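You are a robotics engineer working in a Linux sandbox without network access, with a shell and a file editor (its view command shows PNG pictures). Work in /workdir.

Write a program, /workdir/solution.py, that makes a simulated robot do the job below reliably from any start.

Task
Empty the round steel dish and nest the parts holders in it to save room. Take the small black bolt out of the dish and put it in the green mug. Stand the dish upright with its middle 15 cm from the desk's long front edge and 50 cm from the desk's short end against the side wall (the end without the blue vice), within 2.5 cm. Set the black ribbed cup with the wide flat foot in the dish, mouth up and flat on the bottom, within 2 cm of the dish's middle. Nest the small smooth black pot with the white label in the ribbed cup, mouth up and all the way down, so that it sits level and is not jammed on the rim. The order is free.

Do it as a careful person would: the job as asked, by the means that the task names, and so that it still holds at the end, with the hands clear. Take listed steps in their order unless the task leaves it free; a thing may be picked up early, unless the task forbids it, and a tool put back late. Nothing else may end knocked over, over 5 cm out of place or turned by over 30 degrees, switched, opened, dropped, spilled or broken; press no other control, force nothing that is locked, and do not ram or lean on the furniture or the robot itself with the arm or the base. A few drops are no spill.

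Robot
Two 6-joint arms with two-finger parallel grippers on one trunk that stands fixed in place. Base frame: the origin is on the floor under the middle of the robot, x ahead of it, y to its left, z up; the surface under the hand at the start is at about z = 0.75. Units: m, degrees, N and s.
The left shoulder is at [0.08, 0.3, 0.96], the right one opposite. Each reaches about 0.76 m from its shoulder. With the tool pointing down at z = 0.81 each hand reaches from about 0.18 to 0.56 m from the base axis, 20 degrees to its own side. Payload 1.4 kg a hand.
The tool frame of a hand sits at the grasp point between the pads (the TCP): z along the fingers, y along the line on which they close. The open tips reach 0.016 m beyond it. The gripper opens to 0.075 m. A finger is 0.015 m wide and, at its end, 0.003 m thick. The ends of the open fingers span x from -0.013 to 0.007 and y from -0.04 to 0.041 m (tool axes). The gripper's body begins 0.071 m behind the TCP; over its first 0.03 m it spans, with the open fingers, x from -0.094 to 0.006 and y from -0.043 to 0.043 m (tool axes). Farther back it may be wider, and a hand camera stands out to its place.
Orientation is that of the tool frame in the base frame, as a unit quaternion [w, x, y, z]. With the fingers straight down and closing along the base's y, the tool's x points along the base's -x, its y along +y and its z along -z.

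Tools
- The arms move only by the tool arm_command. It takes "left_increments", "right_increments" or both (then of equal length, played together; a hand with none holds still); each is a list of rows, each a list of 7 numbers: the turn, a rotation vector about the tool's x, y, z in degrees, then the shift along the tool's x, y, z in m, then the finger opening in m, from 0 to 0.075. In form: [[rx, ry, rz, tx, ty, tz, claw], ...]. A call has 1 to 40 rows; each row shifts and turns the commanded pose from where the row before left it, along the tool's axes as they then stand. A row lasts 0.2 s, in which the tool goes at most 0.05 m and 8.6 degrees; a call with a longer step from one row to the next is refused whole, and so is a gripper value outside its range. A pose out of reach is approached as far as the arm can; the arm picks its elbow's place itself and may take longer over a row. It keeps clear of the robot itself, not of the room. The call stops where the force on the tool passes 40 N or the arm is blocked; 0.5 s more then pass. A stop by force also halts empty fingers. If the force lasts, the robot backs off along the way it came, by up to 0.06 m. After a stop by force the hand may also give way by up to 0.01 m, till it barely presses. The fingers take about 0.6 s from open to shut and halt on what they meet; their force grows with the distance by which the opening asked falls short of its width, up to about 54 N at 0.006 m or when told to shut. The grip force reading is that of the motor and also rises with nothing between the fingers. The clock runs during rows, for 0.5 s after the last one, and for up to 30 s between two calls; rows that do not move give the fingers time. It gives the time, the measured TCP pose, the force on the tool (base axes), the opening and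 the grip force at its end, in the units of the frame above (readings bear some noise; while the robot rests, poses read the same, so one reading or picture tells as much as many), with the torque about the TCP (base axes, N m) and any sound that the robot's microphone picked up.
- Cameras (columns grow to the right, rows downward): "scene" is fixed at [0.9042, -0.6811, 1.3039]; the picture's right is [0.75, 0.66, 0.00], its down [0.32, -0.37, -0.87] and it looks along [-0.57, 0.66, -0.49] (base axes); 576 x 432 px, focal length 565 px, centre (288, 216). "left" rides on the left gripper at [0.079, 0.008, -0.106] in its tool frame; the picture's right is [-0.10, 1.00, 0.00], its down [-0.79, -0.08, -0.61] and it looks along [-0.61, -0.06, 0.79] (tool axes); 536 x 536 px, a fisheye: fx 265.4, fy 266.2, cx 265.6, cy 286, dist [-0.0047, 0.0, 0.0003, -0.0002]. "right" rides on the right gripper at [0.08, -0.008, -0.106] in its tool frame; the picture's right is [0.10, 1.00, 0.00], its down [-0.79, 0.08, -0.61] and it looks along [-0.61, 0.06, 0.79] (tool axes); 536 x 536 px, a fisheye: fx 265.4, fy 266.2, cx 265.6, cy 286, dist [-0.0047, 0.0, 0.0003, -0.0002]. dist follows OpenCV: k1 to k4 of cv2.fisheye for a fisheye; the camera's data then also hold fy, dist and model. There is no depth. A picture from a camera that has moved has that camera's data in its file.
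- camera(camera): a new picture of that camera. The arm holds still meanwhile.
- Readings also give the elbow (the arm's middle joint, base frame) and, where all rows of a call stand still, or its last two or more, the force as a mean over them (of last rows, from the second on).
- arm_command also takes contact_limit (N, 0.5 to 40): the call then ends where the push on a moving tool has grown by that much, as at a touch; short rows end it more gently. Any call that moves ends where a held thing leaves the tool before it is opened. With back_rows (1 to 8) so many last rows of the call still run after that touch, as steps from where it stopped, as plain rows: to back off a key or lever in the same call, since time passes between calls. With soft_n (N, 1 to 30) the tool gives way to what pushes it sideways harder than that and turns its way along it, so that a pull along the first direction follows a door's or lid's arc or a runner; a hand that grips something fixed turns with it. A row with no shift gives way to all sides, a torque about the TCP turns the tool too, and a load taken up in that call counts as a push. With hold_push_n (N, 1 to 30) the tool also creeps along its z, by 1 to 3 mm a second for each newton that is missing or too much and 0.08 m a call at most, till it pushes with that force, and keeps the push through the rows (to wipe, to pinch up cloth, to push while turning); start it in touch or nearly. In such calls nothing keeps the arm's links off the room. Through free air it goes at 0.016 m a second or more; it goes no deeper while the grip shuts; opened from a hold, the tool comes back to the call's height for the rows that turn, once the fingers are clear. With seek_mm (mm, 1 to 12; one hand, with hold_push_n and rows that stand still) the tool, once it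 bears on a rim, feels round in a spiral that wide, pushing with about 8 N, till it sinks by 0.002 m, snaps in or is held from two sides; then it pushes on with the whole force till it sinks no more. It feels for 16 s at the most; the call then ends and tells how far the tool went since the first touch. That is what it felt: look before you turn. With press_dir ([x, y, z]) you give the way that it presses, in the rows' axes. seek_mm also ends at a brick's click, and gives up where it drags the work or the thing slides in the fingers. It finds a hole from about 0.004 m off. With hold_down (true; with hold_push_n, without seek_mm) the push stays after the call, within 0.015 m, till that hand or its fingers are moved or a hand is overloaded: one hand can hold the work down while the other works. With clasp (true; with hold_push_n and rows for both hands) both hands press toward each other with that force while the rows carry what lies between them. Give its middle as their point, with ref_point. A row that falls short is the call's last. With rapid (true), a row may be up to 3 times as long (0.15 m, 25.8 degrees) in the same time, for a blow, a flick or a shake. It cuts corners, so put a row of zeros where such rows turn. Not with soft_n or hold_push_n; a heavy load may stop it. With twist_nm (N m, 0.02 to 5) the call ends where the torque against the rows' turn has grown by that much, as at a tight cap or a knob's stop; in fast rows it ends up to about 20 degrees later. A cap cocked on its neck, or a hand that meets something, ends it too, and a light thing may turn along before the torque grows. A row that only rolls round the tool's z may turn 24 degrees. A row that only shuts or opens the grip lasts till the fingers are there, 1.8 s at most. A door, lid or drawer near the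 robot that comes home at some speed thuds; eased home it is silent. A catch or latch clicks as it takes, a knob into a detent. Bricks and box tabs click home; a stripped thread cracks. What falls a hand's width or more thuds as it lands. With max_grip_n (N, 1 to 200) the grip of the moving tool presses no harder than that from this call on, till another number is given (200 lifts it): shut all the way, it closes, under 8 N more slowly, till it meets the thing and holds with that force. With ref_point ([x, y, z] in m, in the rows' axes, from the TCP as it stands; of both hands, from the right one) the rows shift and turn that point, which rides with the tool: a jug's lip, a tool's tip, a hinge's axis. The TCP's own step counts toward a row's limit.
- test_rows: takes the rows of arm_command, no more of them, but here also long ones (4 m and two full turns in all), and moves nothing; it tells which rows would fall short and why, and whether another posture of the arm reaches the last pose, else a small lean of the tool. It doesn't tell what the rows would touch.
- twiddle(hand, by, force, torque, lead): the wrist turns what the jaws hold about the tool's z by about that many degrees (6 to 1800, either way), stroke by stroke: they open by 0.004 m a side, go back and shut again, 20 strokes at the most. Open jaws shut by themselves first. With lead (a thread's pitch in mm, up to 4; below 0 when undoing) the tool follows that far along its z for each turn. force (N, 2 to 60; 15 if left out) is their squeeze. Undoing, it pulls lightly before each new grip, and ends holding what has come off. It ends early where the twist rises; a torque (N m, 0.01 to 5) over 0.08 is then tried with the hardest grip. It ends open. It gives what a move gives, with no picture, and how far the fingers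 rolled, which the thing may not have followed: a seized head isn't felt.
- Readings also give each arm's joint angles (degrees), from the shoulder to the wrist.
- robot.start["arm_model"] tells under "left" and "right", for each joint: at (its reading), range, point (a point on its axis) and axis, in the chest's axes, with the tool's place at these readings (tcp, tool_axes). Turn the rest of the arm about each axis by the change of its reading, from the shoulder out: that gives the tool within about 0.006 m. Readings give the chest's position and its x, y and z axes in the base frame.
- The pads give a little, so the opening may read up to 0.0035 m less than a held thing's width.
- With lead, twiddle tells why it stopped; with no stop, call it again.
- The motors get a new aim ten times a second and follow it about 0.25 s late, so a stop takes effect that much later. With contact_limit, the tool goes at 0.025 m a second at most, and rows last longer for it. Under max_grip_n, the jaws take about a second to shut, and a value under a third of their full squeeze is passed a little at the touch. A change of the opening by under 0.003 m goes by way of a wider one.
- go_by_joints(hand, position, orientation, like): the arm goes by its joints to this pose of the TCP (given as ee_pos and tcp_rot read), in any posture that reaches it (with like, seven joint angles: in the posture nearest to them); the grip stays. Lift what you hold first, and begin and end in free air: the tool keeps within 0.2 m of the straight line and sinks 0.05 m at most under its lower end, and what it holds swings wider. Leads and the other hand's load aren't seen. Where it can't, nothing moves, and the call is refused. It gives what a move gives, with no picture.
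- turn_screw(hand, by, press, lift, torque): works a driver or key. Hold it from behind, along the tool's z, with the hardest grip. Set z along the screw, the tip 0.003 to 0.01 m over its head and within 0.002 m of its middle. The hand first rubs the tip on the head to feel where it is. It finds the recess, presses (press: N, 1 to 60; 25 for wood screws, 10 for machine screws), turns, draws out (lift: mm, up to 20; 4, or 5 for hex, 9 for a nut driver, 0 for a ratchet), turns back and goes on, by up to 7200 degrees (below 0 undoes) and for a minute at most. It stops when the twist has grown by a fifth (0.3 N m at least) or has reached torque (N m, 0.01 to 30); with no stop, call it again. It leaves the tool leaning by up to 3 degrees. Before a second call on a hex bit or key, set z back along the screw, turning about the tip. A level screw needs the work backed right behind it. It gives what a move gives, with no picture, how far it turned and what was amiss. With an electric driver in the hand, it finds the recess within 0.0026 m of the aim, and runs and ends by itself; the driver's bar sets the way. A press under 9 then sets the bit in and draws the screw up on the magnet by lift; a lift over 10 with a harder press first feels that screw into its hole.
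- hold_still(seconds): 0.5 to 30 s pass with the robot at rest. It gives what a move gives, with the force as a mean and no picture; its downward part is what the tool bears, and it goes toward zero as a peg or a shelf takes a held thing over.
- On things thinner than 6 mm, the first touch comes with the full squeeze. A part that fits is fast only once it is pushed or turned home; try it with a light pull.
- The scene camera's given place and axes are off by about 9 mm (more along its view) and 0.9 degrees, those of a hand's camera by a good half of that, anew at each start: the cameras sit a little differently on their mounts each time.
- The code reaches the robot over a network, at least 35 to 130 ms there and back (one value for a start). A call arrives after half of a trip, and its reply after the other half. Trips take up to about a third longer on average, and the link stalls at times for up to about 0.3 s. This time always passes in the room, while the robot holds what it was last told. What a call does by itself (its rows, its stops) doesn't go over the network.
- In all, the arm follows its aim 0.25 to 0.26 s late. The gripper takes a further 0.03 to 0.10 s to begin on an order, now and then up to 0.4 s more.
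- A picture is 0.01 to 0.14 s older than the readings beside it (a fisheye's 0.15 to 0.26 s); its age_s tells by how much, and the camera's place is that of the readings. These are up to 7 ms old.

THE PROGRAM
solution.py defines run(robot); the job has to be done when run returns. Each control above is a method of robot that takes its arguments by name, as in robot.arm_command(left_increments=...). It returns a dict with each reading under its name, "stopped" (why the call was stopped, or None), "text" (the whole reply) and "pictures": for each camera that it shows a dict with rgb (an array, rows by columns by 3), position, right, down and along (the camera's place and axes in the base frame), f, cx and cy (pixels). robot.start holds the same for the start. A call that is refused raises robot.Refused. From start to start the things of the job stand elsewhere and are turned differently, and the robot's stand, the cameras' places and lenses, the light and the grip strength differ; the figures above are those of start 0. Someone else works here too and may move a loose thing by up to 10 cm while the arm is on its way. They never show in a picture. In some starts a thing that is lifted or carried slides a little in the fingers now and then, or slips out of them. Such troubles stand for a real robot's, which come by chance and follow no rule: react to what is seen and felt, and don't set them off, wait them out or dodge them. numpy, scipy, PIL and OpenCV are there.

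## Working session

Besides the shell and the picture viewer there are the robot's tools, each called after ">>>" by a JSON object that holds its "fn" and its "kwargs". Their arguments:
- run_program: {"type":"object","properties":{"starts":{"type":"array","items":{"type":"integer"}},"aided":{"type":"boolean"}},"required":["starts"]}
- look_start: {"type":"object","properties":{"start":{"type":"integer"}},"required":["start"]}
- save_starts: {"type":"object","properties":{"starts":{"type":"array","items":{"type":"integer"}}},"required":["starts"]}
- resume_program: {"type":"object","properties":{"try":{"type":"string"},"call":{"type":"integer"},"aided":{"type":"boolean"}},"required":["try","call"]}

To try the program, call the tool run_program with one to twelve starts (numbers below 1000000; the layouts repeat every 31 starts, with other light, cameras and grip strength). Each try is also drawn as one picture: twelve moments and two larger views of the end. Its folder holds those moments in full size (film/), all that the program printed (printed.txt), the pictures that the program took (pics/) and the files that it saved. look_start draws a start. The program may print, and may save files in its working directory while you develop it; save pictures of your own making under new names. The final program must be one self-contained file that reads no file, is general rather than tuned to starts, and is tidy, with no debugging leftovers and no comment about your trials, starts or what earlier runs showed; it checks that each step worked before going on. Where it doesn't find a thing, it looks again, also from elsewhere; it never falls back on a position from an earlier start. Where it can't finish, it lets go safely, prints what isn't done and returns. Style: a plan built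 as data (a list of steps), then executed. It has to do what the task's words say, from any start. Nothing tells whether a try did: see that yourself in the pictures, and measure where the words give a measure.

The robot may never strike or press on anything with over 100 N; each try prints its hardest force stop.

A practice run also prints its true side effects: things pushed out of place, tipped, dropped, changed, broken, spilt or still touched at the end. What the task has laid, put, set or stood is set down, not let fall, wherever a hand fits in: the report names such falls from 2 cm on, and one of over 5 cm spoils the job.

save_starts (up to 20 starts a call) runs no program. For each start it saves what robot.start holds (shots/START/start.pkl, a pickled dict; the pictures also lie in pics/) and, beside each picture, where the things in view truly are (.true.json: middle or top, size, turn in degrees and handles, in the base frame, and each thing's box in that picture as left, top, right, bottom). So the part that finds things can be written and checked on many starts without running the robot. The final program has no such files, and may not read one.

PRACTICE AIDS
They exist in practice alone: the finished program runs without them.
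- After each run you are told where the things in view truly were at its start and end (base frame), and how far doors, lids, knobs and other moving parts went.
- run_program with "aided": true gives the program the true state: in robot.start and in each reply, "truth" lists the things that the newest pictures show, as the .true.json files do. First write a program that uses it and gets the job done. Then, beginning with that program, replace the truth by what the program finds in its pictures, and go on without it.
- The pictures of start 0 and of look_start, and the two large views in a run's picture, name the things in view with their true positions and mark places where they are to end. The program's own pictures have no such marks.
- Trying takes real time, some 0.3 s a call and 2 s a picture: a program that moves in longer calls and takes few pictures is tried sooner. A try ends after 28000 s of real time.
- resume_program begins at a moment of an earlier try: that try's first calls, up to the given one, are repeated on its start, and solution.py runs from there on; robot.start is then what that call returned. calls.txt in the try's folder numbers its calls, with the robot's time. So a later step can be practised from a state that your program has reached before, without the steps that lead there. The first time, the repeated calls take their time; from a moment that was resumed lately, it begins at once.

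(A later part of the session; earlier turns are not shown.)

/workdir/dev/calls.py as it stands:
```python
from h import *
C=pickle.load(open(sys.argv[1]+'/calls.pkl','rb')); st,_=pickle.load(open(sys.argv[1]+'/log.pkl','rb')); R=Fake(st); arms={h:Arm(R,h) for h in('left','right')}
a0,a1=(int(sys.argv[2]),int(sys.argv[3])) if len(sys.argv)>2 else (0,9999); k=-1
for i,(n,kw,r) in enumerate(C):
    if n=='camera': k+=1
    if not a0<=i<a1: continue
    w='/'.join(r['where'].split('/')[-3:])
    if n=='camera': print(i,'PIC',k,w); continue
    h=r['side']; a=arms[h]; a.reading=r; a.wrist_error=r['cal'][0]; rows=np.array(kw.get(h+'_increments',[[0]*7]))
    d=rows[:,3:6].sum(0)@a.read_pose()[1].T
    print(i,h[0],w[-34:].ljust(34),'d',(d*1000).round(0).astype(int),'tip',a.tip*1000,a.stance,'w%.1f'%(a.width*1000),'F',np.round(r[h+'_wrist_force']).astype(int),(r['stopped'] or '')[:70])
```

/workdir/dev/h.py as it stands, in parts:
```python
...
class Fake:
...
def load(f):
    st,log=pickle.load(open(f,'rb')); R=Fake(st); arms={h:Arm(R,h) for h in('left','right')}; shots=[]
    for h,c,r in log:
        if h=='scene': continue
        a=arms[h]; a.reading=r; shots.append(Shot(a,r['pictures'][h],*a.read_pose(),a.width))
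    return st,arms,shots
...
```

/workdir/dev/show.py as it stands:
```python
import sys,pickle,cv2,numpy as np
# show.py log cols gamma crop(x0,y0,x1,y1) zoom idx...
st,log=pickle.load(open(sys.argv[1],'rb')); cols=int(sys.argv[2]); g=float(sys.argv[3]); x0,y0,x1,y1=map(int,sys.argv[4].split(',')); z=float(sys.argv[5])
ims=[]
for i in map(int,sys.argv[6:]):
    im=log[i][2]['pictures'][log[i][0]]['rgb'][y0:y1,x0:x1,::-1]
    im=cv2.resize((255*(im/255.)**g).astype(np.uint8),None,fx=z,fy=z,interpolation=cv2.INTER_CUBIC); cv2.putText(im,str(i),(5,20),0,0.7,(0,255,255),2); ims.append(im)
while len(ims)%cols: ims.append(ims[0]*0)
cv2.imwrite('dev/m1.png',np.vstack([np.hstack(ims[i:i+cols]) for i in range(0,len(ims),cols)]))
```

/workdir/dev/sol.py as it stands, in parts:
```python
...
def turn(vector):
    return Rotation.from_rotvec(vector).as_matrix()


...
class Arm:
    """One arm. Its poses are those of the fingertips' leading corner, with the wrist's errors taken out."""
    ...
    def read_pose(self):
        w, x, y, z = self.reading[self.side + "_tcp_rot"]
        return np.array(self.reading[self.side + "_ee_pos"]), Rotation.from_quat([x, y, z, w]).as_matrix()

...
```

View /workdir/dev/m1.png

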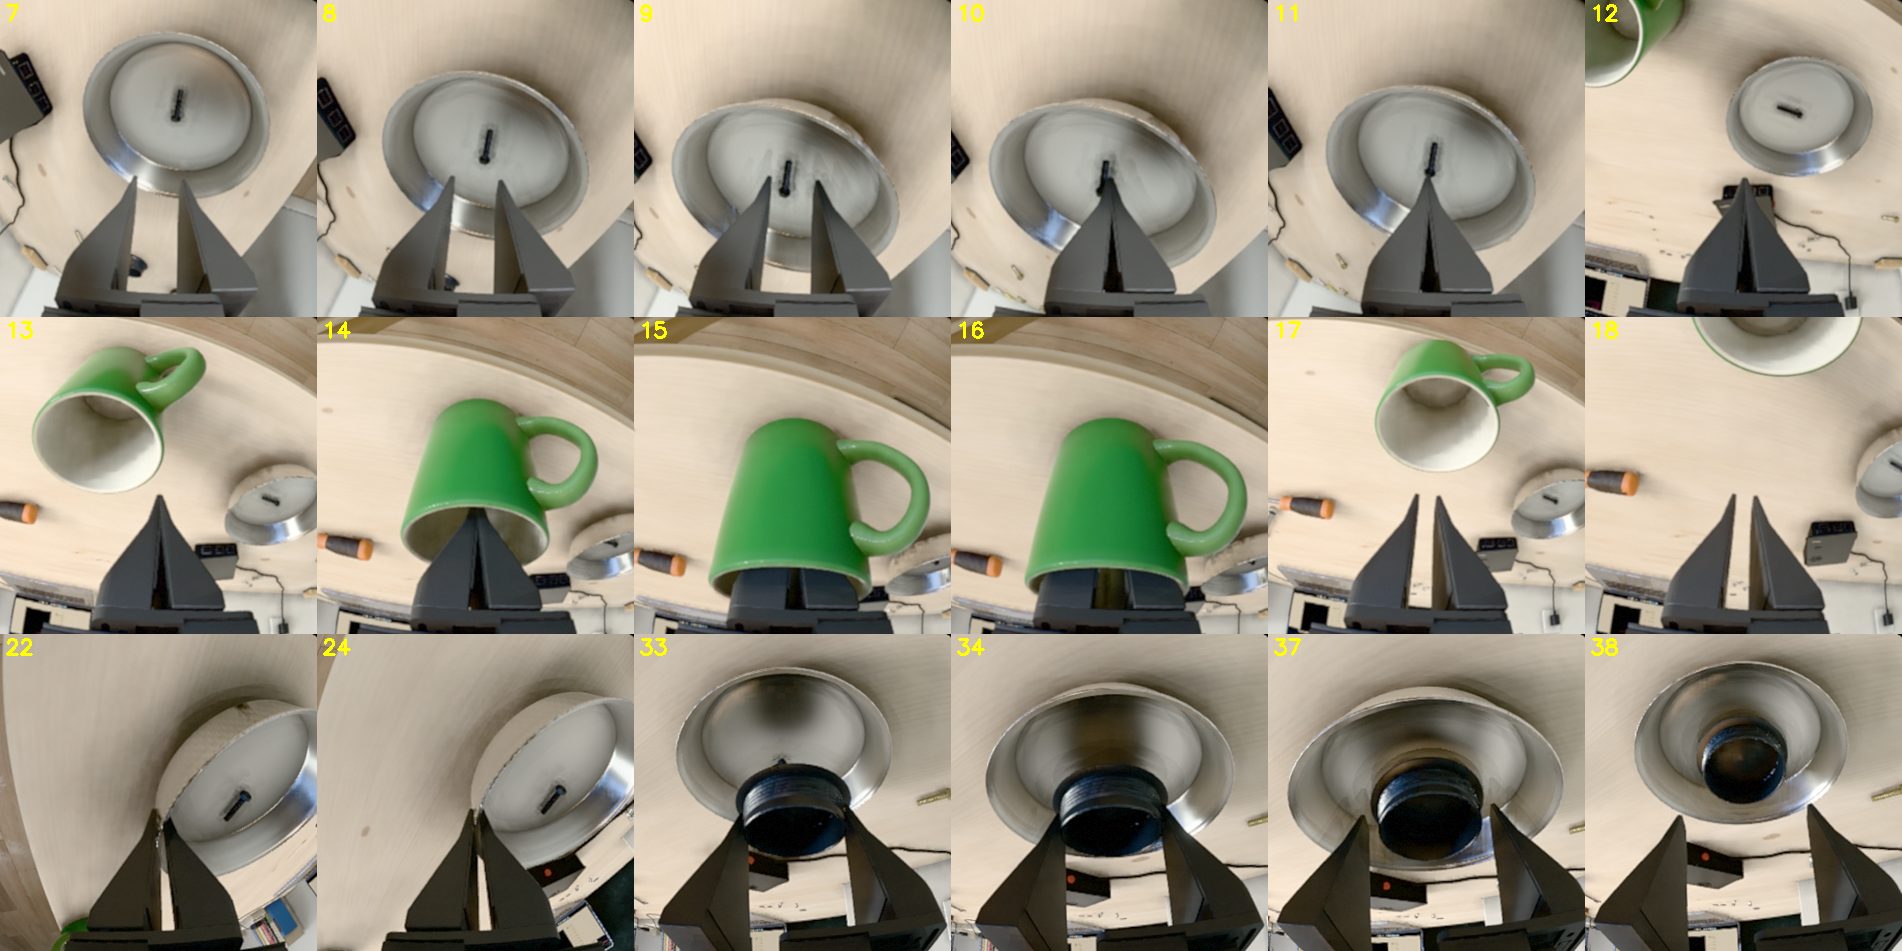

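```bash
cd /workdir && cat > dev/jt.py <<'EOF'
from h import *
def fk(m,q):
    at=np.array(m['at']);P=np.array(m['point']);A=np.array(m['axis']);R=np.eye(3);t=np.zeros(3);ax=[];pt=[]
    for j in range(7):
        a=R@A[j];p=R@P[j]+t;ax.append(a);pt.append(p);Q=turn(a*np.radians(q[j]-at[j]));R=Q@R;t=Q@(t-p)+p
    tcp=R@m['tcp']+t; J=np.array([np.r_[np.cross(a,tcp-p),a] for a,p in zip(ax,pt)]).T
    return tcp,R@np.array(m['tool_axes']).T,J
K=[0,1,3,4,5,6]
def series(run,side):
    C=pickle.load(open(run+'/calls.pkl','rb')); st,_=pickle.load(open(run+'/log.pkl','rb')); a=Arm(Fake(st),side); m=st['arm_model'][side]; ct,cR=a.read_pose(); out=[]
    for i,(n,kw,r) in enumerate(C):
        if side+'_increments' not in kw: continue
        for row in kw[side+'_increments']: ct=ct+cR@row[3:6]; cR=cR@turn(np.radians(row[:3]))
        a.reading=r; t,R=a.read_pose(); q=np.array(r[side+'_joint angles'])
        if r['stopped']: ct,cR=t.copy(),R.copy()
        J=fk(m,q)[2][:,K]; e=np.degrees(np.linalg.solve(J,np.r_[ct-t,Rotation.from_matrix(cR@R.T).as_rotvec()]))
        out.append((i,q[K],e,(ct-t)*1000,r['stopped'],r['where'].split('/')[-2:],len(kw[side+'_increments'])))
    return out
if __name__=='__main__':
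    S=series(sys.argv[1],sys.argv[2]); f=lambda v:' '.join('%6.1f'%x for x in v)
    for p,s in zip(S,S[1:]):
        if int(sys.argv[3])<=s[0]<int(sys.argv[4]): print('%3d'%s[0],'dc',f(s[1]+s[2]-p[1]-p[2]),'| dq',f(s[1]-p[1]),'| c-q',f(s[2]),'|',s[6],'STOP' if s[4] else '')
EOF
python3 dev/jt.py runs/010_start3 right 10 75; python3 dev/jt.py runs/009_start0 left 70 135
```

```text
 14 dc    0.1   -0.7   -0.5    0.4   -0.1    0.0 | dq    0.2   -0.9   -0.2    0.2   -0.1    0.0 | c-q    0.0   -0.7   -0.7    0.4    0.0    0.1 | 1 
 15 dc   33.1  -13.5   -8.5   21.2    0.2   -1.0 | dq   33.1  -13.5   -8.9   21.3    0.1   -1.2 | c-q    0.0   -0.6   -0.3    0.4    0.1    0.3 | 9 
 16 dc   -0.1   -0.5    0.7   -0.1   -0.4   -0.2 | dq    0.0   -0.5    0.2    0.0   -0.3   -0.1 | c-q   -0.1   -0.6    0.2    0.3   -0.0    0.2 | 1 
 18 dc  -70.6   -5.0    6.6   -0.8   -0.2   14.5 | dq  -70.6   -5.4    7.0   -0.8   -0.1   14.4 | c-q   -0.0   -0.2   -0.2    0.3   -0.1    0.4 | 15 
 19 dc    0.7    0.2   -0.4   -0.1   -0.0    0.8 | dq    0.4    0.0   -0.1    0.0    0.0    0.6 | c-q    0.3   -0.1   -0.5    0.2   -0.2    0.6 | 1 
 21 dc   29.2    0.8   -0.9    0.0    0.1  -10.9 | dq   29.3    0.4   -0.7    0.0   -0.3  -10.1 | c-q    0.2    0.3   -0.7    0.2    0.2   -0.2 | 6 
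 22 dc    0.1    0.0    0.3   -0.1    0.3   -0.6 | dq    0.2    0.0    0.0    0.0    0.3   -0.5 | c-q    0.1    0.3   -0.4    0.1    0.3   -0.2 | 1 
 24 dc   15.9  -10.6    9.0    1.8   -0.0   -4.1 | dq   15.9   -9.7    8.4    1.5    0.0   -4.0 | c-q    0.1   -0.6    0.2    0.5    0.2   -0.4 | 4 
 25 dc    0.2   -0.8    0.4    0.4    0.0   -0.0 | dq    0.2   -0.9    0.5    0.5    0.0   -0.1 | c-q    0.0   -0.5    0.1    0.4    0.2   -0.3 | 1 
 27 dc   -0.1    0.0   -0.1    0.1   -0.0    0.1 | dq    0.0   -0.1    0.0    0.0    0.0   -0.1 | c-q   -0.1   -0.3    0.0    0.5    0.2   -0.1 | 2 
 28 dc   21.6   67.7  -64.0  -20.6   -7.0  -57.8 | dq   21.4   65.2  -61.0  -21.9   -6.6  -57.8 | c-q    0.1    2.2   -3.0    1.8   -0.2   -0.1 | 19 
 29 dc    0.2    3.6   -3.9    1.0   -0.4   -0.0 | dq    0.2    4.8   -5.5    2.2   -0.3    0.1 | c-q    0.1    1.0   -1.4    0.6   -0.3   -0.2 | 1 
 31 dc   -2.0   -4.2   16.7  -13.1   -0.8   -2.0 | dq   -1.5   -2.7   14.9  -11.9   -0.6   -1.5 | c-q   -0.5   -0.4    0.5   -0.6   -0.5   -0.7 | 3 
 32 dc   -0.5   -1.3    1.6   -1.0   -0.2   -0.5 | dq   -0.7   -0.3    0.9   -0.8   -0.5   -0.8 | c-q   -0.3   -1.5    1.2   -0.8   -0.2   -0.4 | 1 
 33 dc    0.2   -1.2    0.8   -0.4    0.4    0.3 | dq    0.1   -1.8    2.0   -1.1    0.1    0.0 | c-q   -0.2   -0.8   -0.0   -0.1    0.0   -0.1 | 1 
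 35 dc   -0.2    1.2    0.4   -1.3    0.1    0.0 | dq   -0.1    0.1    1.2   -1.8    0.1   -0.1 | c-q   -0.3    0.3   -0.9    0.4    0.1    0.0 | 1 
 36 dc   -0.2    1.3    0.1   -0.5   -0.0    0.0 | dq   -0.3    0.8   -0.6   -0.1    0.0    0.1 | c-q   -0.2    0.8   -0.2    0.0    0.1   -0.1 | 1 
 37 dc    0.2    0.7    1.3   -1.4    0.2    0.1 | dq    0.1    0.9    1.0   -1.2    0.0   -0.1 | c-q   -0.2    0.6    0.2   -0.2    0.2    0.1 | 1 
 38 dc    0.1    0.2    0.9   -1.1   -0.0    0.1 | dq    0.0    0.1    0.5   -0.8    0.0    0.0 | c-q   -0.1    0.7    0.6   -0.5    0.2    0.2 | 1 
 39 dc    0.0    0.2    0.1   -0.1    0.0   -0.0 | dq    0.0   -0.1    0.9   -0.7    0.0    0.0 | c-q   -0.1    1.0   -0.3    0.1    0.3    0.2 | 1 
 40 dc    0.1   -0.6    0.1    1.0   -0.3   -0.2 | dq    0.0    0.4   -0.2    1.1    0.0    0.0 | c-q    0.0    0.0    0.0    0.0   -0.0    0.0 | 5 STOP
 42 dc    0.0   -0.1    0.1   -0.2    0.0    0.0 | dq    0.0   -0.1    0.1   -0.1    0.0    0.0 | c-q    0.0   -0.0    0.0   -0.1    0.0    0.0 | 2 
 44 dc   -0.1   -3.4    1.1    1.2   -0.1    0.1 | dq   -0.1   -2.8    0.9    0.5    0.1    0.1 | c-q    0.0   -0.6    0.2    0.6   -0.1   -0.0 | 2 
 46 dc    0.0   -0.8  -14.7   15.7   -0.0   -0.2 | dq    0.1    0.2  -14.9   16.4    0.0   -0.1 | c-q   -0.0   -1.6    0.4   -0.1   -0.2   -0.1 | 4 
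 47 dc   -0.1   -1.2    0.3   -0.8   -0.0   -0.0 | dq    0.0   -2.0    0.1   -0.7    0.1    0.0 | c-q   -0.1   -0.8    0.6   -0.2   -0.3   -0.1 | 1 
 48 dc   -0.0    0.8    0.2   -0.1   -0.1   -0.0 | dq    0.0   -0.2    1.0   -0.6   -0.1    0.0 | c-q   -0.1    0.2   -0.3    0.3   -0.3   -0.1 | 1 
 49 dc   -5.0   20.7  -44.3   22.2   10.0   75.0 | dq   -1.1   12.2  -22.9   13.0    3.8   25.0 | c-q   -4.1    8.7  -21.7    9.6    5.9   49.8 | 12 
 50 dc   -3.1  -35.8   67.8  -26.1    8.1   50.3 | dq   -4.4   -6.6    8.1   -3.5    7.0   49.3 | c-q   -2.8  -20.5   38.0  -13.0    7.0   50.9 | 7 
 51 dc   -0.3  -14.8   31.7  -15.7   -2.1   -0.2 | dq   -0.1    4.0   -5.4    4.1   -0.3    0.0 | c-q   -3.0  -39.3   75.2  -32.9    5.2   50.6 | 1 
 52 dc    0.3  -13.9   26.5  -14.1    1.8   -0.1 | dq    0.1   -1.8   -1.1   -0.4   -0.1    0.0 | c-q   -2.8  -51.4  102.7  -46.6    7.1   50.5 | 1 
 54 dc    0.8    5.0  -12.5    6.7   -2.4    1.1 | dq  -11.2  -29.2   65.3  -32.8   -4.7  -10.4 | c-q    9.3  -17.3   24.9   -7.2    9.4   62.0 | 7 
 55 dc   -0.1   -1.9   -0.3    1.7    1.7   -0.5 | dq   -0.4   -1.8    0.5    1.2    1.1   -0.8 | c-q    9.6  -17.4   24.1   -6.6   10.0   62.3 | 1 
 56 dc   -0.0   -0.6    0.2   -1.5    2.0   -0.2 | dq    0.1   -0.1   -1.2   -1.2    0.2    0.1 | c-q    9.4  -17.8   25.5   -6.9   11.8   61.9 | 1 
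 57 dc    0.4    0.6   -0.3    0.2   -0.5    0.6 | dq    0.1   -0.1    0.2   -0.2    0.0    0.0 | c-q    9.7  -17.2   25.0   -6.5   11.3   62.6 | 1 
 58 dc    0.1    0.4    0.2   -0.1   -1.4    0.5 | dq   -0.1   -0.1    0.8    0.0   -0.5    0.6 | c-q    9.9  -16.7   24.4   -6.6   10.4   62.5 | 1 
 60 dc   -1.5   -9.7   18.0   -9.5   -1.1   -1.5 | dq   -5.2   -3.4    8.4   -4.2   -1.7   -5.1 | c-q   13.6  -23.0   34.0  -11.9   11.0   66.0 | 3 
 61 dc    0.3    0.1    2.9   -4.2    1.2   -0.1 | dq   -0.4    0.0    1.6   -2.9   -0.5   -0.6 | c-q   14.3  -22.9   35.3  -13.2   12.6   66.5 | 1 
 62 dc    0.4    1.8    0.4   -1.4    0.0    0.5 | dq    0.0    0.4    1.3   -1.7    0.0    0.0 | c-q   14.7  -21.5   34.4  -12.9   12.7   67.0 | 1 
 63 dc    0.2    2.2    0.0   -1.2   -0.5    0.4 | dq    0.3    1.6    0.6   -1.5    0.2    0.0 | c-q   14.6  -20.9   33.9  -12.5   12.0   67.4 | 1 
 64 dc   -0.1    0.7    0.7   -1.1    0.2    0.2 | dq   -0.3    0.5    0.6   -1.2    0.2    0.1 | c-q   14.9  -20.7   33.9  -12.5   12.0   67.4 | 1 
 66 dc    0.5    3.9    1.7   -5.4   -0.2    0.6 | dq    0.1    2.7    2.2   -4.7    0.0    0.1 | c-q   15.3  -19.5   33.4  -13.1   11.7   67.9 | 7 
 68 dc   -0.0   -0.3    0.5   -0.6   -0.1   -0.0 | dq   -0.1    0.1   -0.1    0.1   -0.3   -0.2 | c-q   15.4  -19.9   34.0  -13.8   12.0   68.0 | 4 
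 70 dc   -2.3   -9.6   -9.2   19.4   -2.6   -2.0 | dq    0.1   -5.2   -8.3   16.8    0.4    0.2 | c-q   13.0  -24.3   33.1  -11.3    9.0   65.9 | 5 
 71 dc    0.2   -3.8   -0.2    0.4    4.8   -0.9 | dq   -0.1   -3.3   -1.7    0.1   -0.1    0.0 | c-q   13.3  -24.8   34.6  -10.9   13.9   65.0 | 2 
 72 dc    0.3    1.4   -0.3    0.1   -0.6    0.3 | dq    0.1    0.0   -0.1    0.1    0.0   -0.2 | c-q   13.5  -23.5   34.4  -10.9   13.3   65.5 | 1 
 73 dc    0.1    1.3    0.2   -0.3   -1.1    0.5 | dq    0.1    0.4    0.5   -0.3    0.0    0.1 | c-q   13.5  -22.6   34.1  -10.9   12.2   66.0 | 1 
 70 dc    0.1   -0.1    0.1   -0.0    0.1   -0.1 | dq    0.1    0.0   -0.1    0.0    0.1   -0.1 | c-q   -0.0    0.3   -0.5    0.3    0.1   -0.2 | 2 
 74 dc   32.5   50.2  -33.1  -44.7   13.7  -30.9 | dq   32.3   49.8  -32.8  -44.5   14.0  -30.5 | c-q    0.2    0.8   -0.8    0.0   -0.3   -0.6 | 19 
 75 dc    0.1    1.0    0.5   -1.7   -0.1   -0.5 | dq    0.0    1.0    0.0   -1.8   -0.2   -0.5 | c-q    0.3    0.8   -0.3    0.1   -0.1   -0.6 | 1 
 76 dc    0.1   -0.0    0.6    0.0    0.1   -0.0 | dq    0.2    0.1    0.5   -0.3    0.2   -0.1 | c-q    0.2    0.7   -0.2    0.4   -0.2   -0.6 | 1 
 78 dc    1.2    3.5    1.7   -4.6    0.5    1.5 | dq    0.9    3.1    1.7   -4.5    0.0    0.4 | c-q    0.5    1.0   -0.2    0.3    0.3    0.5 | 2 
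 79 dc    0.3    0.6   -0.4    0.2    0.4    1.0 | dq    0.4    1.2   -0.5    0.3    0.7    1.3 | c-q    0.5    0.4   -0.2    0.2    0.0    0.2 | 1 
 80 dc   -0.1   -0.7    0.1   -0.1   -0.2   -0.3 | dq    0.1   -0.1    0.0   -0.1    0.0    0.0 | c-q    0.3   -0.1   -0.1    0.1   -0.2   -0.1 | 1 
 81 dc   -0.1   -0.6    0.2   -0.1   -0.2   -0.4 | dq    0.0    0.0    0.0    0.0    0.0   -0.3 | c-q    0.2   -0.7    0.1    0.0   -0.3   -0.2 | 1 
 82 dc   -0.1   -0.6    0.1   -0.1   -0.2    0.0 | dq   -0.1   -0.2    0.2   -0.3   -0.4    0.0 | c-q    0.1   -1.1    0.0    0.2   -0.1   -0.1 | 1 
 84 dc   -0.2    0.9    1.3   -2.4    0.2   -0.2 | dq   -0.1    0.1    1.2   -2.0    0.1    0.0 | c-q    0.1   -0.3    0.1   -0.2   -0.0   -0.3 | 1 
 85 dc   -0.1    1.1    0.4   -1.1   -0.0   -0.3 | dq    0.0    0.2    0.8   -1.5    0.2    0.0 | c-q   -0.1    0.6   -0.2    0.2   -0.3   -0.6 | 1 
 86 dc   -0.1    1.3    0.3   -0.6   -0.1   -0.1 | dq   -0.1    0.8    0.5   -0.7   -0.3   -0.4 | c-q   -0.1    1.1   -0.5    0.4   -0.1   -0.4 | 1 
 87 dc   -0.0    1.2    0.3   -1.2    0.1    0.2 | dq    0.0    1.2    0.7   -1.2    0.0    0.2 | c-q   -0.1    1.1   -0.9    0.3    0.1   -0.3 | 1 
 89 dc   -0.0   -0.0    0.0   -0.0   -0.0   -0.0 | dq   -0.1    0.3   -0.1    0.1    0.1    0.0 | c-q   -0.1    0.8   -0.7    0.2   -0.1   -0.3 | 2 
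 91 dc    0.0   -2.9   -0.3    2.5    0.1    0.0 | dq    0.1   -0.3   -0.5    1.9   -0.6    0.0 | c-q   -0.1   -1.7   -0.5    0.8    0.6   -0.3 | 2 
 92 dc    0.1   -2.6    0.0    0.9    0.7    0.1 | dq   -0.1   -1.4    0.0    3.1   -0.2    0.3 | c-q    0.1   -2.9   -0.5   -1.4    1.5   -0.5 | 2 
 93 dc    0.1   -1.0    0.1   -2.4    0.8   -0.2 | dq    0.0   -1.0   -0.5   -1.7    0.4    0.0 | c-q    0.1   -3.0    0.1   -2.1    1.9   -0.7 | 1 
 95 dc  -14.3  -15.8   30.8  -14.2    1.8    5.6 | dq  -13.9  -16.4   31.3  -15.0    1.7    5.5 | c-q   -0.2   -2.3   -0.4   -1.3    2.0   -0.6 | 9 
 96 dc   -0.4    0.7   -0.4    0.9    1.2   -0.5 | dq   -0.4    0.0    0.0    0.8    0.8    0.0 | c-q   -0.3   -1.7   -0.8   -1.2    2.4   -1.1 | 1 
 97 dc   -0.1    1.3   -0.2   -0.7    0.3   -0.7 | dq    0.1    0.2    0.0   -0.6    0.6   -0.4 | c-q   -0.5   -0.5   -1.1   -1.3    2.1   -1.5 | 1 
 98 dc   -0.2    1.2   -0.3    0.0   -0.3   -0.2 | dq   -0.3    0.8    0.0   -0.2   -0.1   -0.1 | c-q   -0.4   -0.2   -1.3   -1.0    2.0   -1.6 | 1 
 99 dc    0.1    1.1    0.2   -0.9   -0.1   -0.2 | dq    0.0    0.9    0.0   -0.5    0.0   -0.3 | c-q   -0.3    0.0   -1.1   -1.5    1.8   -1.5 | 1 
100 dc    0.1    0.3    0.3   -0.7   -0.1    0.1 | dq    0.0    0.0    0.0   -0.1    0.0    0.0 | c-q   -0.2    0.3   -0.9   -2.0    1.7   -1.3 | 1 
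101 dc    0.1    0.2    0.3   -0.5   -0.2    0.1 | dq    0.1    0.0    0.0    0.0    0.0    0.0 | c-q   -0.2    0.5   -0.6   -2.6    1.6   -1.2 | 1 
103 dc    0.2   -0.5    0.5    2.7   -1.7    1.3 | dq    0.0    0.0   -0.1    0.1   -0.1    0.1 | c-q   -0.0    0.0    0.0    0.0    0.0   -0.0 | 6 STOP
105 dc    0.0   -0.0    0.0    0.0    0.0    0.0 | dq    0.0    0.0    0.0    0.0    0.0    0.0 | c-q    0.0   -0.0    0.0    0.0    0.0    0.0 | 2 
107 dc    0.1   -5.4   -3.6    8.8   -0.0    0.1 | dq    0.0   -4.5   -3.3    8.6    0.0    0.0 | c-q    0.1   -0.9   -0.3    0.2   -0.0    0.1 | 3 
108 dc   -0.0   -0.8   -0.3    0.3   -0.2    0.0 | dq    0.0   -0.9    0.0    0.1   -0.1    0.0 | c-q    0.1   -0.8   -0.5    0.3   -0.1    0.2 | 1 
110 dc    0.0    0.1   -0.2    0.2    0.0    0.1 | dq   -0.1    0.0   -0.2    0.2   -0.1    0.0 | c-q    0.2   -0.7   -0.5    0.4    0.1    0.3 | 2 
111 dc  -34.7   14.8  -29.4   24.4  -15.6   22.8 | dq  -34.4   13.5  -29.6   24.5  -15.2   22.5 | c-q   -0.1    0.6   -0.3    0.3   -0.4    0.6 | 12 
112 dc   -0.3    1.5   -0.5    0.5    0.2    0.3 | dq   -0.2    1.4   -0.4    0.2   -0.1    0.6 | c-q   -0.2    0.8   -0.5    0.5   -0.1    0.2 | 1 
114 dc    0.5    4.4    1.0   -5.1    0.4    0.0 | dq    0.1    4.7    0.4   -4.2    0.0   -0.1 | c-q    0.3    0.5    0.2   -0.4    0.2    0.4 | 2 
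115 dc    0.3   -0.3    0.7   -1.2    0.3    0.2 | dq    0.2    0.1   -0.1   -0.9    0.3    0.1 | c-q    0.4    0.0    1.0   -0.7    0.3    0.5 | 1 
116 dc    0.2   -0.4    0.6    0.1    0.1    0.2 | dq    0.2   -0.1    0.6   -0.2    0.0    0.2 | c-q    0.4   -0.2    1.0   -0.4    0.4    0.5 | 1 
117 dc   -0.0   -0.2   -0.1    0.2    0.1   -0.0 | dq    0.0    0.0    0.2    0.0    0.0    0.0 | c-q    0.4   -0.4    0.7   -0.2    0.5    0.5 | 1 
118 dc   -0.0   -0.3   -0.0    0.1    0.1   -0.0 | dq    0.0    0.0    0.1    0.0    0.1    0.0 | c-q    0.4   -0.8    0.6   -0.1    0.5    0.5 | 1 
120 dc    0.4    0.8    1.3   -2.5    0.1    0.2 | dq    0.4    0.0    1.1   -2.0    0.2    0.1 | c-q    0.4   -0.0    0.8   -0.6    0.5    0.6 | 1 
121 dc   -0.1    1.1    0.9   -1.5   -0.2    0.1 | dq    0.0    0.5    1.0   -1.9    0.2    0.4 | c-q    0.3    0.6    0.7   -0.2    0.1    0.3 | 1 
122 dc   -0.1    1.3    0.3   -0.7   -0.3   -0.2 | dq   -0.1    1.3    0.3   -0.1   -0.1    0.0 | c-q    0.3    0.6    0.7   -0.7   -0.1    0.1 | 1 
123 dc    0.0    0.7    0.6   -1.9   -0.2   -0.3 | dq    0.1    1.0    0.1   -1.4   -0.2   -0.2 | c-q    0.2    0.3    1.2   -1.2   -0.1    0.1 | 1 
125 dc   -0.1    0.1   -0.1    0.3   -0.1   -0.0 | dq   -0.1    0.0    0.9   -0.8   -0.2    0.0 | c-q    0.2    0.3    0.2   -0.2   -0.0    0.0 | 2 
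127 dc    0.1   -2.5   -1.2    3.4    0.2    0.1 | dq    0.0   -1.1   -0.3    2.9    0.0    0.0 | c-q    0.3   -1.1   -0.7    0.3    0.2    0.1 | 2 
128 dc    0.2   -1.4   -1.0    0.5    0.3    0.2 | dq    0.1   -1.4   -1.8    0.8    0.2    0.0 | c-q    0.4   -1.1    0.1   -0.0    0.3    0.3 | 1 
130 dc   -0.0   -0.3   -0.5    0.8   -0.0   -0.1 | dq    0.1   -0.7    0.0    0.2    0.1    0.0 | c-q    0.3   -0.7   -0.4    0.6    0.2    0.2 | 1 
131 dc   18.6   -3.4   -1.0    5.4   -0.3   -1.3 | dq   18.6   -2.9   -1.9    6.4    0.0   -1.0 | c-q    0.3   -1.2    0.6   -0.4   -0.1   -0.1 | 9 
132 dc   -0.0   -0.7    1.2   -1.1   -0.4   -0.2 | dq    0.0   -1.1    1.5   -1.1   -0.2   -0.1 | c-q    0.3   -0.8    0.2   -0.4   -0.4   -0.2 | 1 
```

```bash
cd /workdir && python3 dev/calls.py runs/010_start3 94 112 | cut -c1-150; python3 dev/calls.py runs/010_start3 130 162| cut -c1-150; python3 dev/calls.py runs/010_start0 88 107| cut -c1-150; python3 - <<'EOF'
import pickle
C=pickle.load(open('/workdir/runs/010_start3/calls.pkl','rb'))
for i in (49,102,103,138,139): print(i,C[i][2]['text'][:300].replace('\n',' | '), [k for k in C[i][2] if 'sound' in k or 'hear' in k])
print([ (i,c[2]['left_finger_force']) for i,c in enumerate(C) if 94<i<160 and 'left_finger_force' in c[2]])
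EOF
python3 dev/show.py runs/010_start3/log.pkl 6 0.55 190,170,350,370 1.95 21 22 23 24 25 26 30 31 32 33 34 36
```

```text
94 l take/lower/settle                  d [  1   0 -12] tip [504.2 -42.1 765.3] [-70.1  20.   21.9] w34.0 F [ 0 -1  2] 
95 PIC 21 carry/take
96 l carry/take/grip                    d [0 0 0] tip [503.1 -41.3 762.5] [-70.2  19.6  21.6] w2.7 F [-1  0  1] 
97 PIC 22 carry/take
98 l carry/take/settle                  d [ 0  0 25] tip [498.3 -38.9 764.7] [-70.8  18.8  20.8] w2.7 F [ 10 -11  -6] 
99 l carry/take/settle                  d [ 5 -2 23] tip [495.7 -36.3 785.7] [-70.8  18.5  20.5] w2.5 F [-8  7  0] 
100 l carry/take/settle                  d [ 7 -5  2] tip [499.1 -39.6 787.2] [-70.3  19.5  20.8] w2.4 F [-8  8  0] 
101 PIC 23 carry/take
102 l carry/travel                       d [ -8 149   0] tip [516.6 103.1 782.9] [-50.4  20.5  20.9] w2.4 F [ 4 -2 -1] 
103 l carry/travel/settle                d [2 6 6] tip [518.1 106.9 788.5] [-49.8  20.5  21.6] w2.4 F [-3  1 -5] 
104 l carry/lower/settle                 d [ 1  2 -8] tip [521.4 108.3 788.9] [-49.4  21.   22.2] w2.4 F [-4  1 -2] 
105 l carry/lower/settle                 d [-2  1 -8] tip [521.5 108.8 787.6] [-49.2  20.9  22.3] w2.4 F [0 0 0] 
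106 l carry/lower/settle                 d [-3  0 -8] tip [518.9 111.2 778.8] [-49.8  19.7  21.9] w2.4 F [-2  0 -1] 
107 l carry/lower/settle                 d [ 0 -2 -2] tip [518.4 110.6 776.3] [-50.4  19.4  22. ] w2.4 F [-2  1 -1] 
108 PIC 24 carry
109 l carry/touch_down                   d [  0  -1 -19] tip [516.7 109.7 770.3] [-50.4  19.6  21.3] w2.4 F [ 3 -2 -1] stopped in row 3 (left hand): t
110 PIC 25 carry
111 l carry/grip                         d [0 0 0] tip [516.4 110.3 770.5] [-50.5  19.4  21.4] w34.3 F [-1  1  0] 
130 l take/lower/settle                  d [-2  0 -2] tip [595.7 305.5 752.4] [-0.1 24.7 -0.2] w74.3 F [0 0 1] 
131 PIC 30 carry/take
132 l carry/take/grip                    d [0 0 0] tip [595.9 305.8 752.5] [-0.1 24.9 -0.3] w58.3 F [0 0 2] 
133 PIC 31 carry/take
134 l carry/take/settle                  d [ 1  0 25] tip [586.7 305.4 756.4] [ 0.  22.6 -0.1] w58.3 F [ 0  0 -4] 
135 l carry/take/settle                  d [ 8  0 21] tip [598.2 306.5 782.4] [-0.  25.2 -0.2] w58.3 F [-5  0 -2] 
136 l carry/take/settle                  d [-2 -1 -5] tip [598.5 306.2 781.2] [-0.  25.7 -0.2] w58.3 F [ 6  0 -1] 
137 PIC 32 carry/take
138 l carry/travel/settle                d [0 0 4] tip [598.4 305.  781.9] [-0.1 25.6 -0.1] w58.3 F [ 6  0 -3] 
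139 l carry/travel                       d [ -56 -151   36] tip [571.2 148.1 820.7] [-19.6  25.1   0.4] w58.3 F [ 7 -2 -1] 
140 l carry/travel/settle                d [-1 -2 -1] tip [569.8 147.3 820.6] [-19.8  24.8   0. ] w58.3 F [-2  0 -2] 
141 PIC 33 carry/look
142 l carry/settle                       d [  1  -5 -25] tip [574.8 141.6 809.8] [-20.1  26.6   0.1] w58.3 F [ 7 -2  0] 
143 l carry/settle                       d [ -5   1 -14] tip [569.2 143.1 793.9] [-20.3  25.1  -0.1] w58.3 F [ 6 -2  1] 
144 l carry/settle                       d [ 1 -1  2] tip [567.8 143.8 791.5] [-20.1  24.2  -0.2] w58.3 F [-7  2  0] 
145 l carry/settle                       d [ 2 -1  4] tip [569.7 141.8 793.6] [-20.3  24.5  -0.1] w58.3 F [ 6 -1  0] 
146 l carry/settle                       d [0 1 2] tip [569.4 142.  790.2] [-20.   24.7  -0.3] w58.3 F [ 4 -2 -1] 
147 PIC 34 carry
148 l carry/lower/settle                 d [ 1  0 -8] tip [572.3 141.1 787.7] [-19.9  25.6  -0.3] w58.3 F [4 0 1] 
149 l carry/lower/settle                 d [-2  1 -8] tip [571.8 141.6 785.8] [-19.9  25.5   0. ] w58.3 F [ 2 -1  1] 
150 l carry/lower/settle                 d [-2  1 -8] tip [569.9 143.  777.9] [-19.8  25.1  -0.1] w58.3 F [-1  1  0] 
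151 l carry/lower/settle                 d [ 0 -1 -4] tip [569.8 142.3 774.8] [-20.   24.9  -0.1] w58.3 F [-3  0  1] 
152 l carry/lower/settle                 d [ 0  0 -1] tip [570.  142.5 774.8] [-20.   24.9  -0. ] w58.3 F [-6  2  2] 
153 l carry/lower/settle                 d [ 0  0 -1] tip [570.9 142.4 775.1] [-20.1  25.2  -0.1] w58.3 F [ 2 -1  2] 
154 PIC 35 carry
155 l carry/touch_down                   d [  0   0 -21] tip [576.  140.5 774. ] [-20.   26.4  -0. ] w58.3 F [ 1 -1  1] stopped in row 4 (left hand): 
156 PIC 36 carry
157 l carry/grip                         d [0 0 0] tip [574.7 141.2 774. ] [-19.9  26.    0. ] w75.0 F [-4  2  0] 
158 PIC 37 carry
159 l carry/settle                       d [-3  1 52] tip [567.  143.1 816.7] [-20.2  24.4  -0.1] w75.0 F [-7  3 -2] 
160 l carry/settle                       d [3 0 9] tip [569.8 142.2 825.3] [-20.1  24.9  -0.2] w75.0 F [ 4 -2 -1] 
161 PIC 38 carry/look
88 l take/lower/settle                  d [-1  1 -9] tip [ 438.6 -102.2  770.4] [-70.4  19.2  22.1] w34.1 F [0 0 1] 
89 PIC 21 carry/take
90 l carry/take/grip                    d [0 0 0] tip [ 438.2 -101.6  768.8] [-70.3  19.1  22.1] w4.0 F [-2  4  1] 
91 PIC 22 carry/take
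92 l carry/take/settle                  d [ 0  0 25] tip [434.1 -98.9 771. ] [-70.7  18.2  21.1] w4.0 F [ 6 -6 -4] 
93 l carry/take/settle                  d [ 4 -3 23] tip [429.4 -95.8 784.3] [-71.2  17.5  20.1] w4.0 F [ 5 -8 -5] 
94 l carry/take/settle                  d [ 8 -5 10] tip [ 435.8 -101.4  793. ] [-70.   19.8  21.3] w4.0 F [ 2 -3 -4] 
95 PIC 23 carry/take
96 l carry/travel                       d [ -1 163  -8] tip [461.3  54.1 791.6] [-49.9  21.3  21.1] w4.0 F [ 6 -6 -5] 
97 l carry/travel/settle                d [ 3  6 -3] tip [461.8  58.5 791.5] [-49.7  20.5  21.7] w4.0 F [-2  1 -4] 
98 l carry/lower/settle                 d [ 2  1 -8] tip [465.9  58.9 792.4] [-49.2  21.   22.3] w4.0 F [-7  6  0] 
99 l carry/lower/settle                 d [-2  1 -8] tip [464.3  61.9 782.8] [-49.7  19.8  22.1] w4.0 F [-5  4 -1] 
100 l carry/lower/settle                 d [ 0 -2 -6] tip [467.8  59.5 778.7] [-50.1  20.1  22.2] w4.0 F [ 0 -1 -3] 
101 l carry/lower/settle                 d [-4  1 -2] tip [466.3  60.  776.3] [-50.1  20.1  22.2] w4.0 F [ 2 -2 -2] 
102 PIC 24 carry
103 l carry/touch_down                   d [ -3   0 -19] tip [457.2  59.  768.7] [-50.8  19.   20.3] w4.0 F [ 0  0 -1] stopped in row 3 (left hand): t
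104 PIC 25 carry
105 l carry/grip                         d [0 0 0] tip [459.9  61.3 770.2] [-50.4  19.   21.4] w34.1 F [-1  2  0] 
106 PIC 26 carry
49 time: 53.5 | left_ee_pos: [0.266, 0.2186, 1.0273] | left_tcp_rot: [0.003, 0.09, 0.996, -0.002] | left_wrist_force: [0.5, -0.7, -0.1] | left_torque: [0.03, 0.0, 0.01] | left_width: 0.075 | left_finger_force: 0.1 | left_joint angles: [19.7, -1.1, 0.0, 94.9, 85.9, 89.9, 9.4] | left_elbow: [0.0738, 0.297, 1.2242] | right []
102 time: 108.6 | left_ee_pos: [0.5119, 0.0992, 0.7989] | left_tcp_rot: [0.204, 0.435, 0.872, 0.09] | left_wrist_force: [3.7, -1.9, -1.1] | left_torque: [-0.16, 0.27, -0.1] | left_width: 0.0024 | left_finger_force: 52.4 | left_joint angles: [30.0, 46.4, 0.0, 84.1, 26.4, 101.6, -25.4] | left_elbow: [0.2415, 0.193, 1.140 []
103 time: 109.3 | left_ee_pos: [0.5133, 0.1028, 0.8044] | left_tcp_rot: [0.206, 0.431, 0.873, 0.097] | left_wrist_force: [-3.1, 1.0, -4.7] | left_torque: [-0.2, 0.15, -0.03] | left_width: 0.0024 | left_finger_force: 51.9 | left_joint angles: [29.7, 45.7, 0.0, 84.2, 26.7, 102.2, -25.4] | left_elbow: [0.2394, 0.1956, 1.1 []
138 time: 136.4 | left_ee_pos: [0.5969, 0.305, 0.7989] | left_tcp_rot: [0.189, -0.013, 0.982, 0.0] | left_wrist_force: [6.1, 0.1, -2.6] | left_torque: [-0.04, -0.08, -0.03] | left_width: 0.0583 | left_finger_force: 51.9 | left_joint angles: [-0.6, 58.0, 0.0, 59.9, 40.3, 90.1, 1.0] | left_elbow: [0.3035, 0.3026, 1.1012] []
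139 time: 138.8 | left_ee_pos: [0.5699, 0.1484, 0.8377] | left_tcp_rot: [0.183, 0.154, 0.971, -0.028] | left_wrist_force: [7.0, -2.2, -1.0] | left_torque: [0.02, 0.04, 0.01] | left_width: 0.0583 | left_finger_force: 51.8 | left_joint angles: [16.5, 54.8, 0.0, 56.8, 47.1, 89.6, -1.3] | left_elbow: [0.2844, 0.2318, 1.111 []
[(96, 51.9), (98, 52.4), (99, 51.5), (100, 52.1), (102, 52.4), (103, 51.9), (104, 52.8), (105, 51.8), (106, 51.9), (107, 52.3), (109, 51.9), (111, 0.1), (113, 0.1), (115, 0.0), (116, 0.1), (117, 0.0), (118, 0.0), (120, 0.0), (121, 0.1), (122, 0.1), (123, 0.2), (124, 0.0), (126, 0.0), (127, 0.1), (128, 0.0), (129, 0.2), (130, 0.1), (132, 51.7), (134, 52.2), (135, 52.2), (136, 52.3), (138, 51.9), (139, 51.8), (140, 52.0), (142, 51.8), (143, 51.8), (144, 52.3), (145, 52.1), (146, 51.5), (148, 51.7), (149, 51.6), (150, 52.1), (151, 51.7), (152, 51.7), (153, 51.5), (155, 51.9), (157, 0.0), (159, 0.0)]
```

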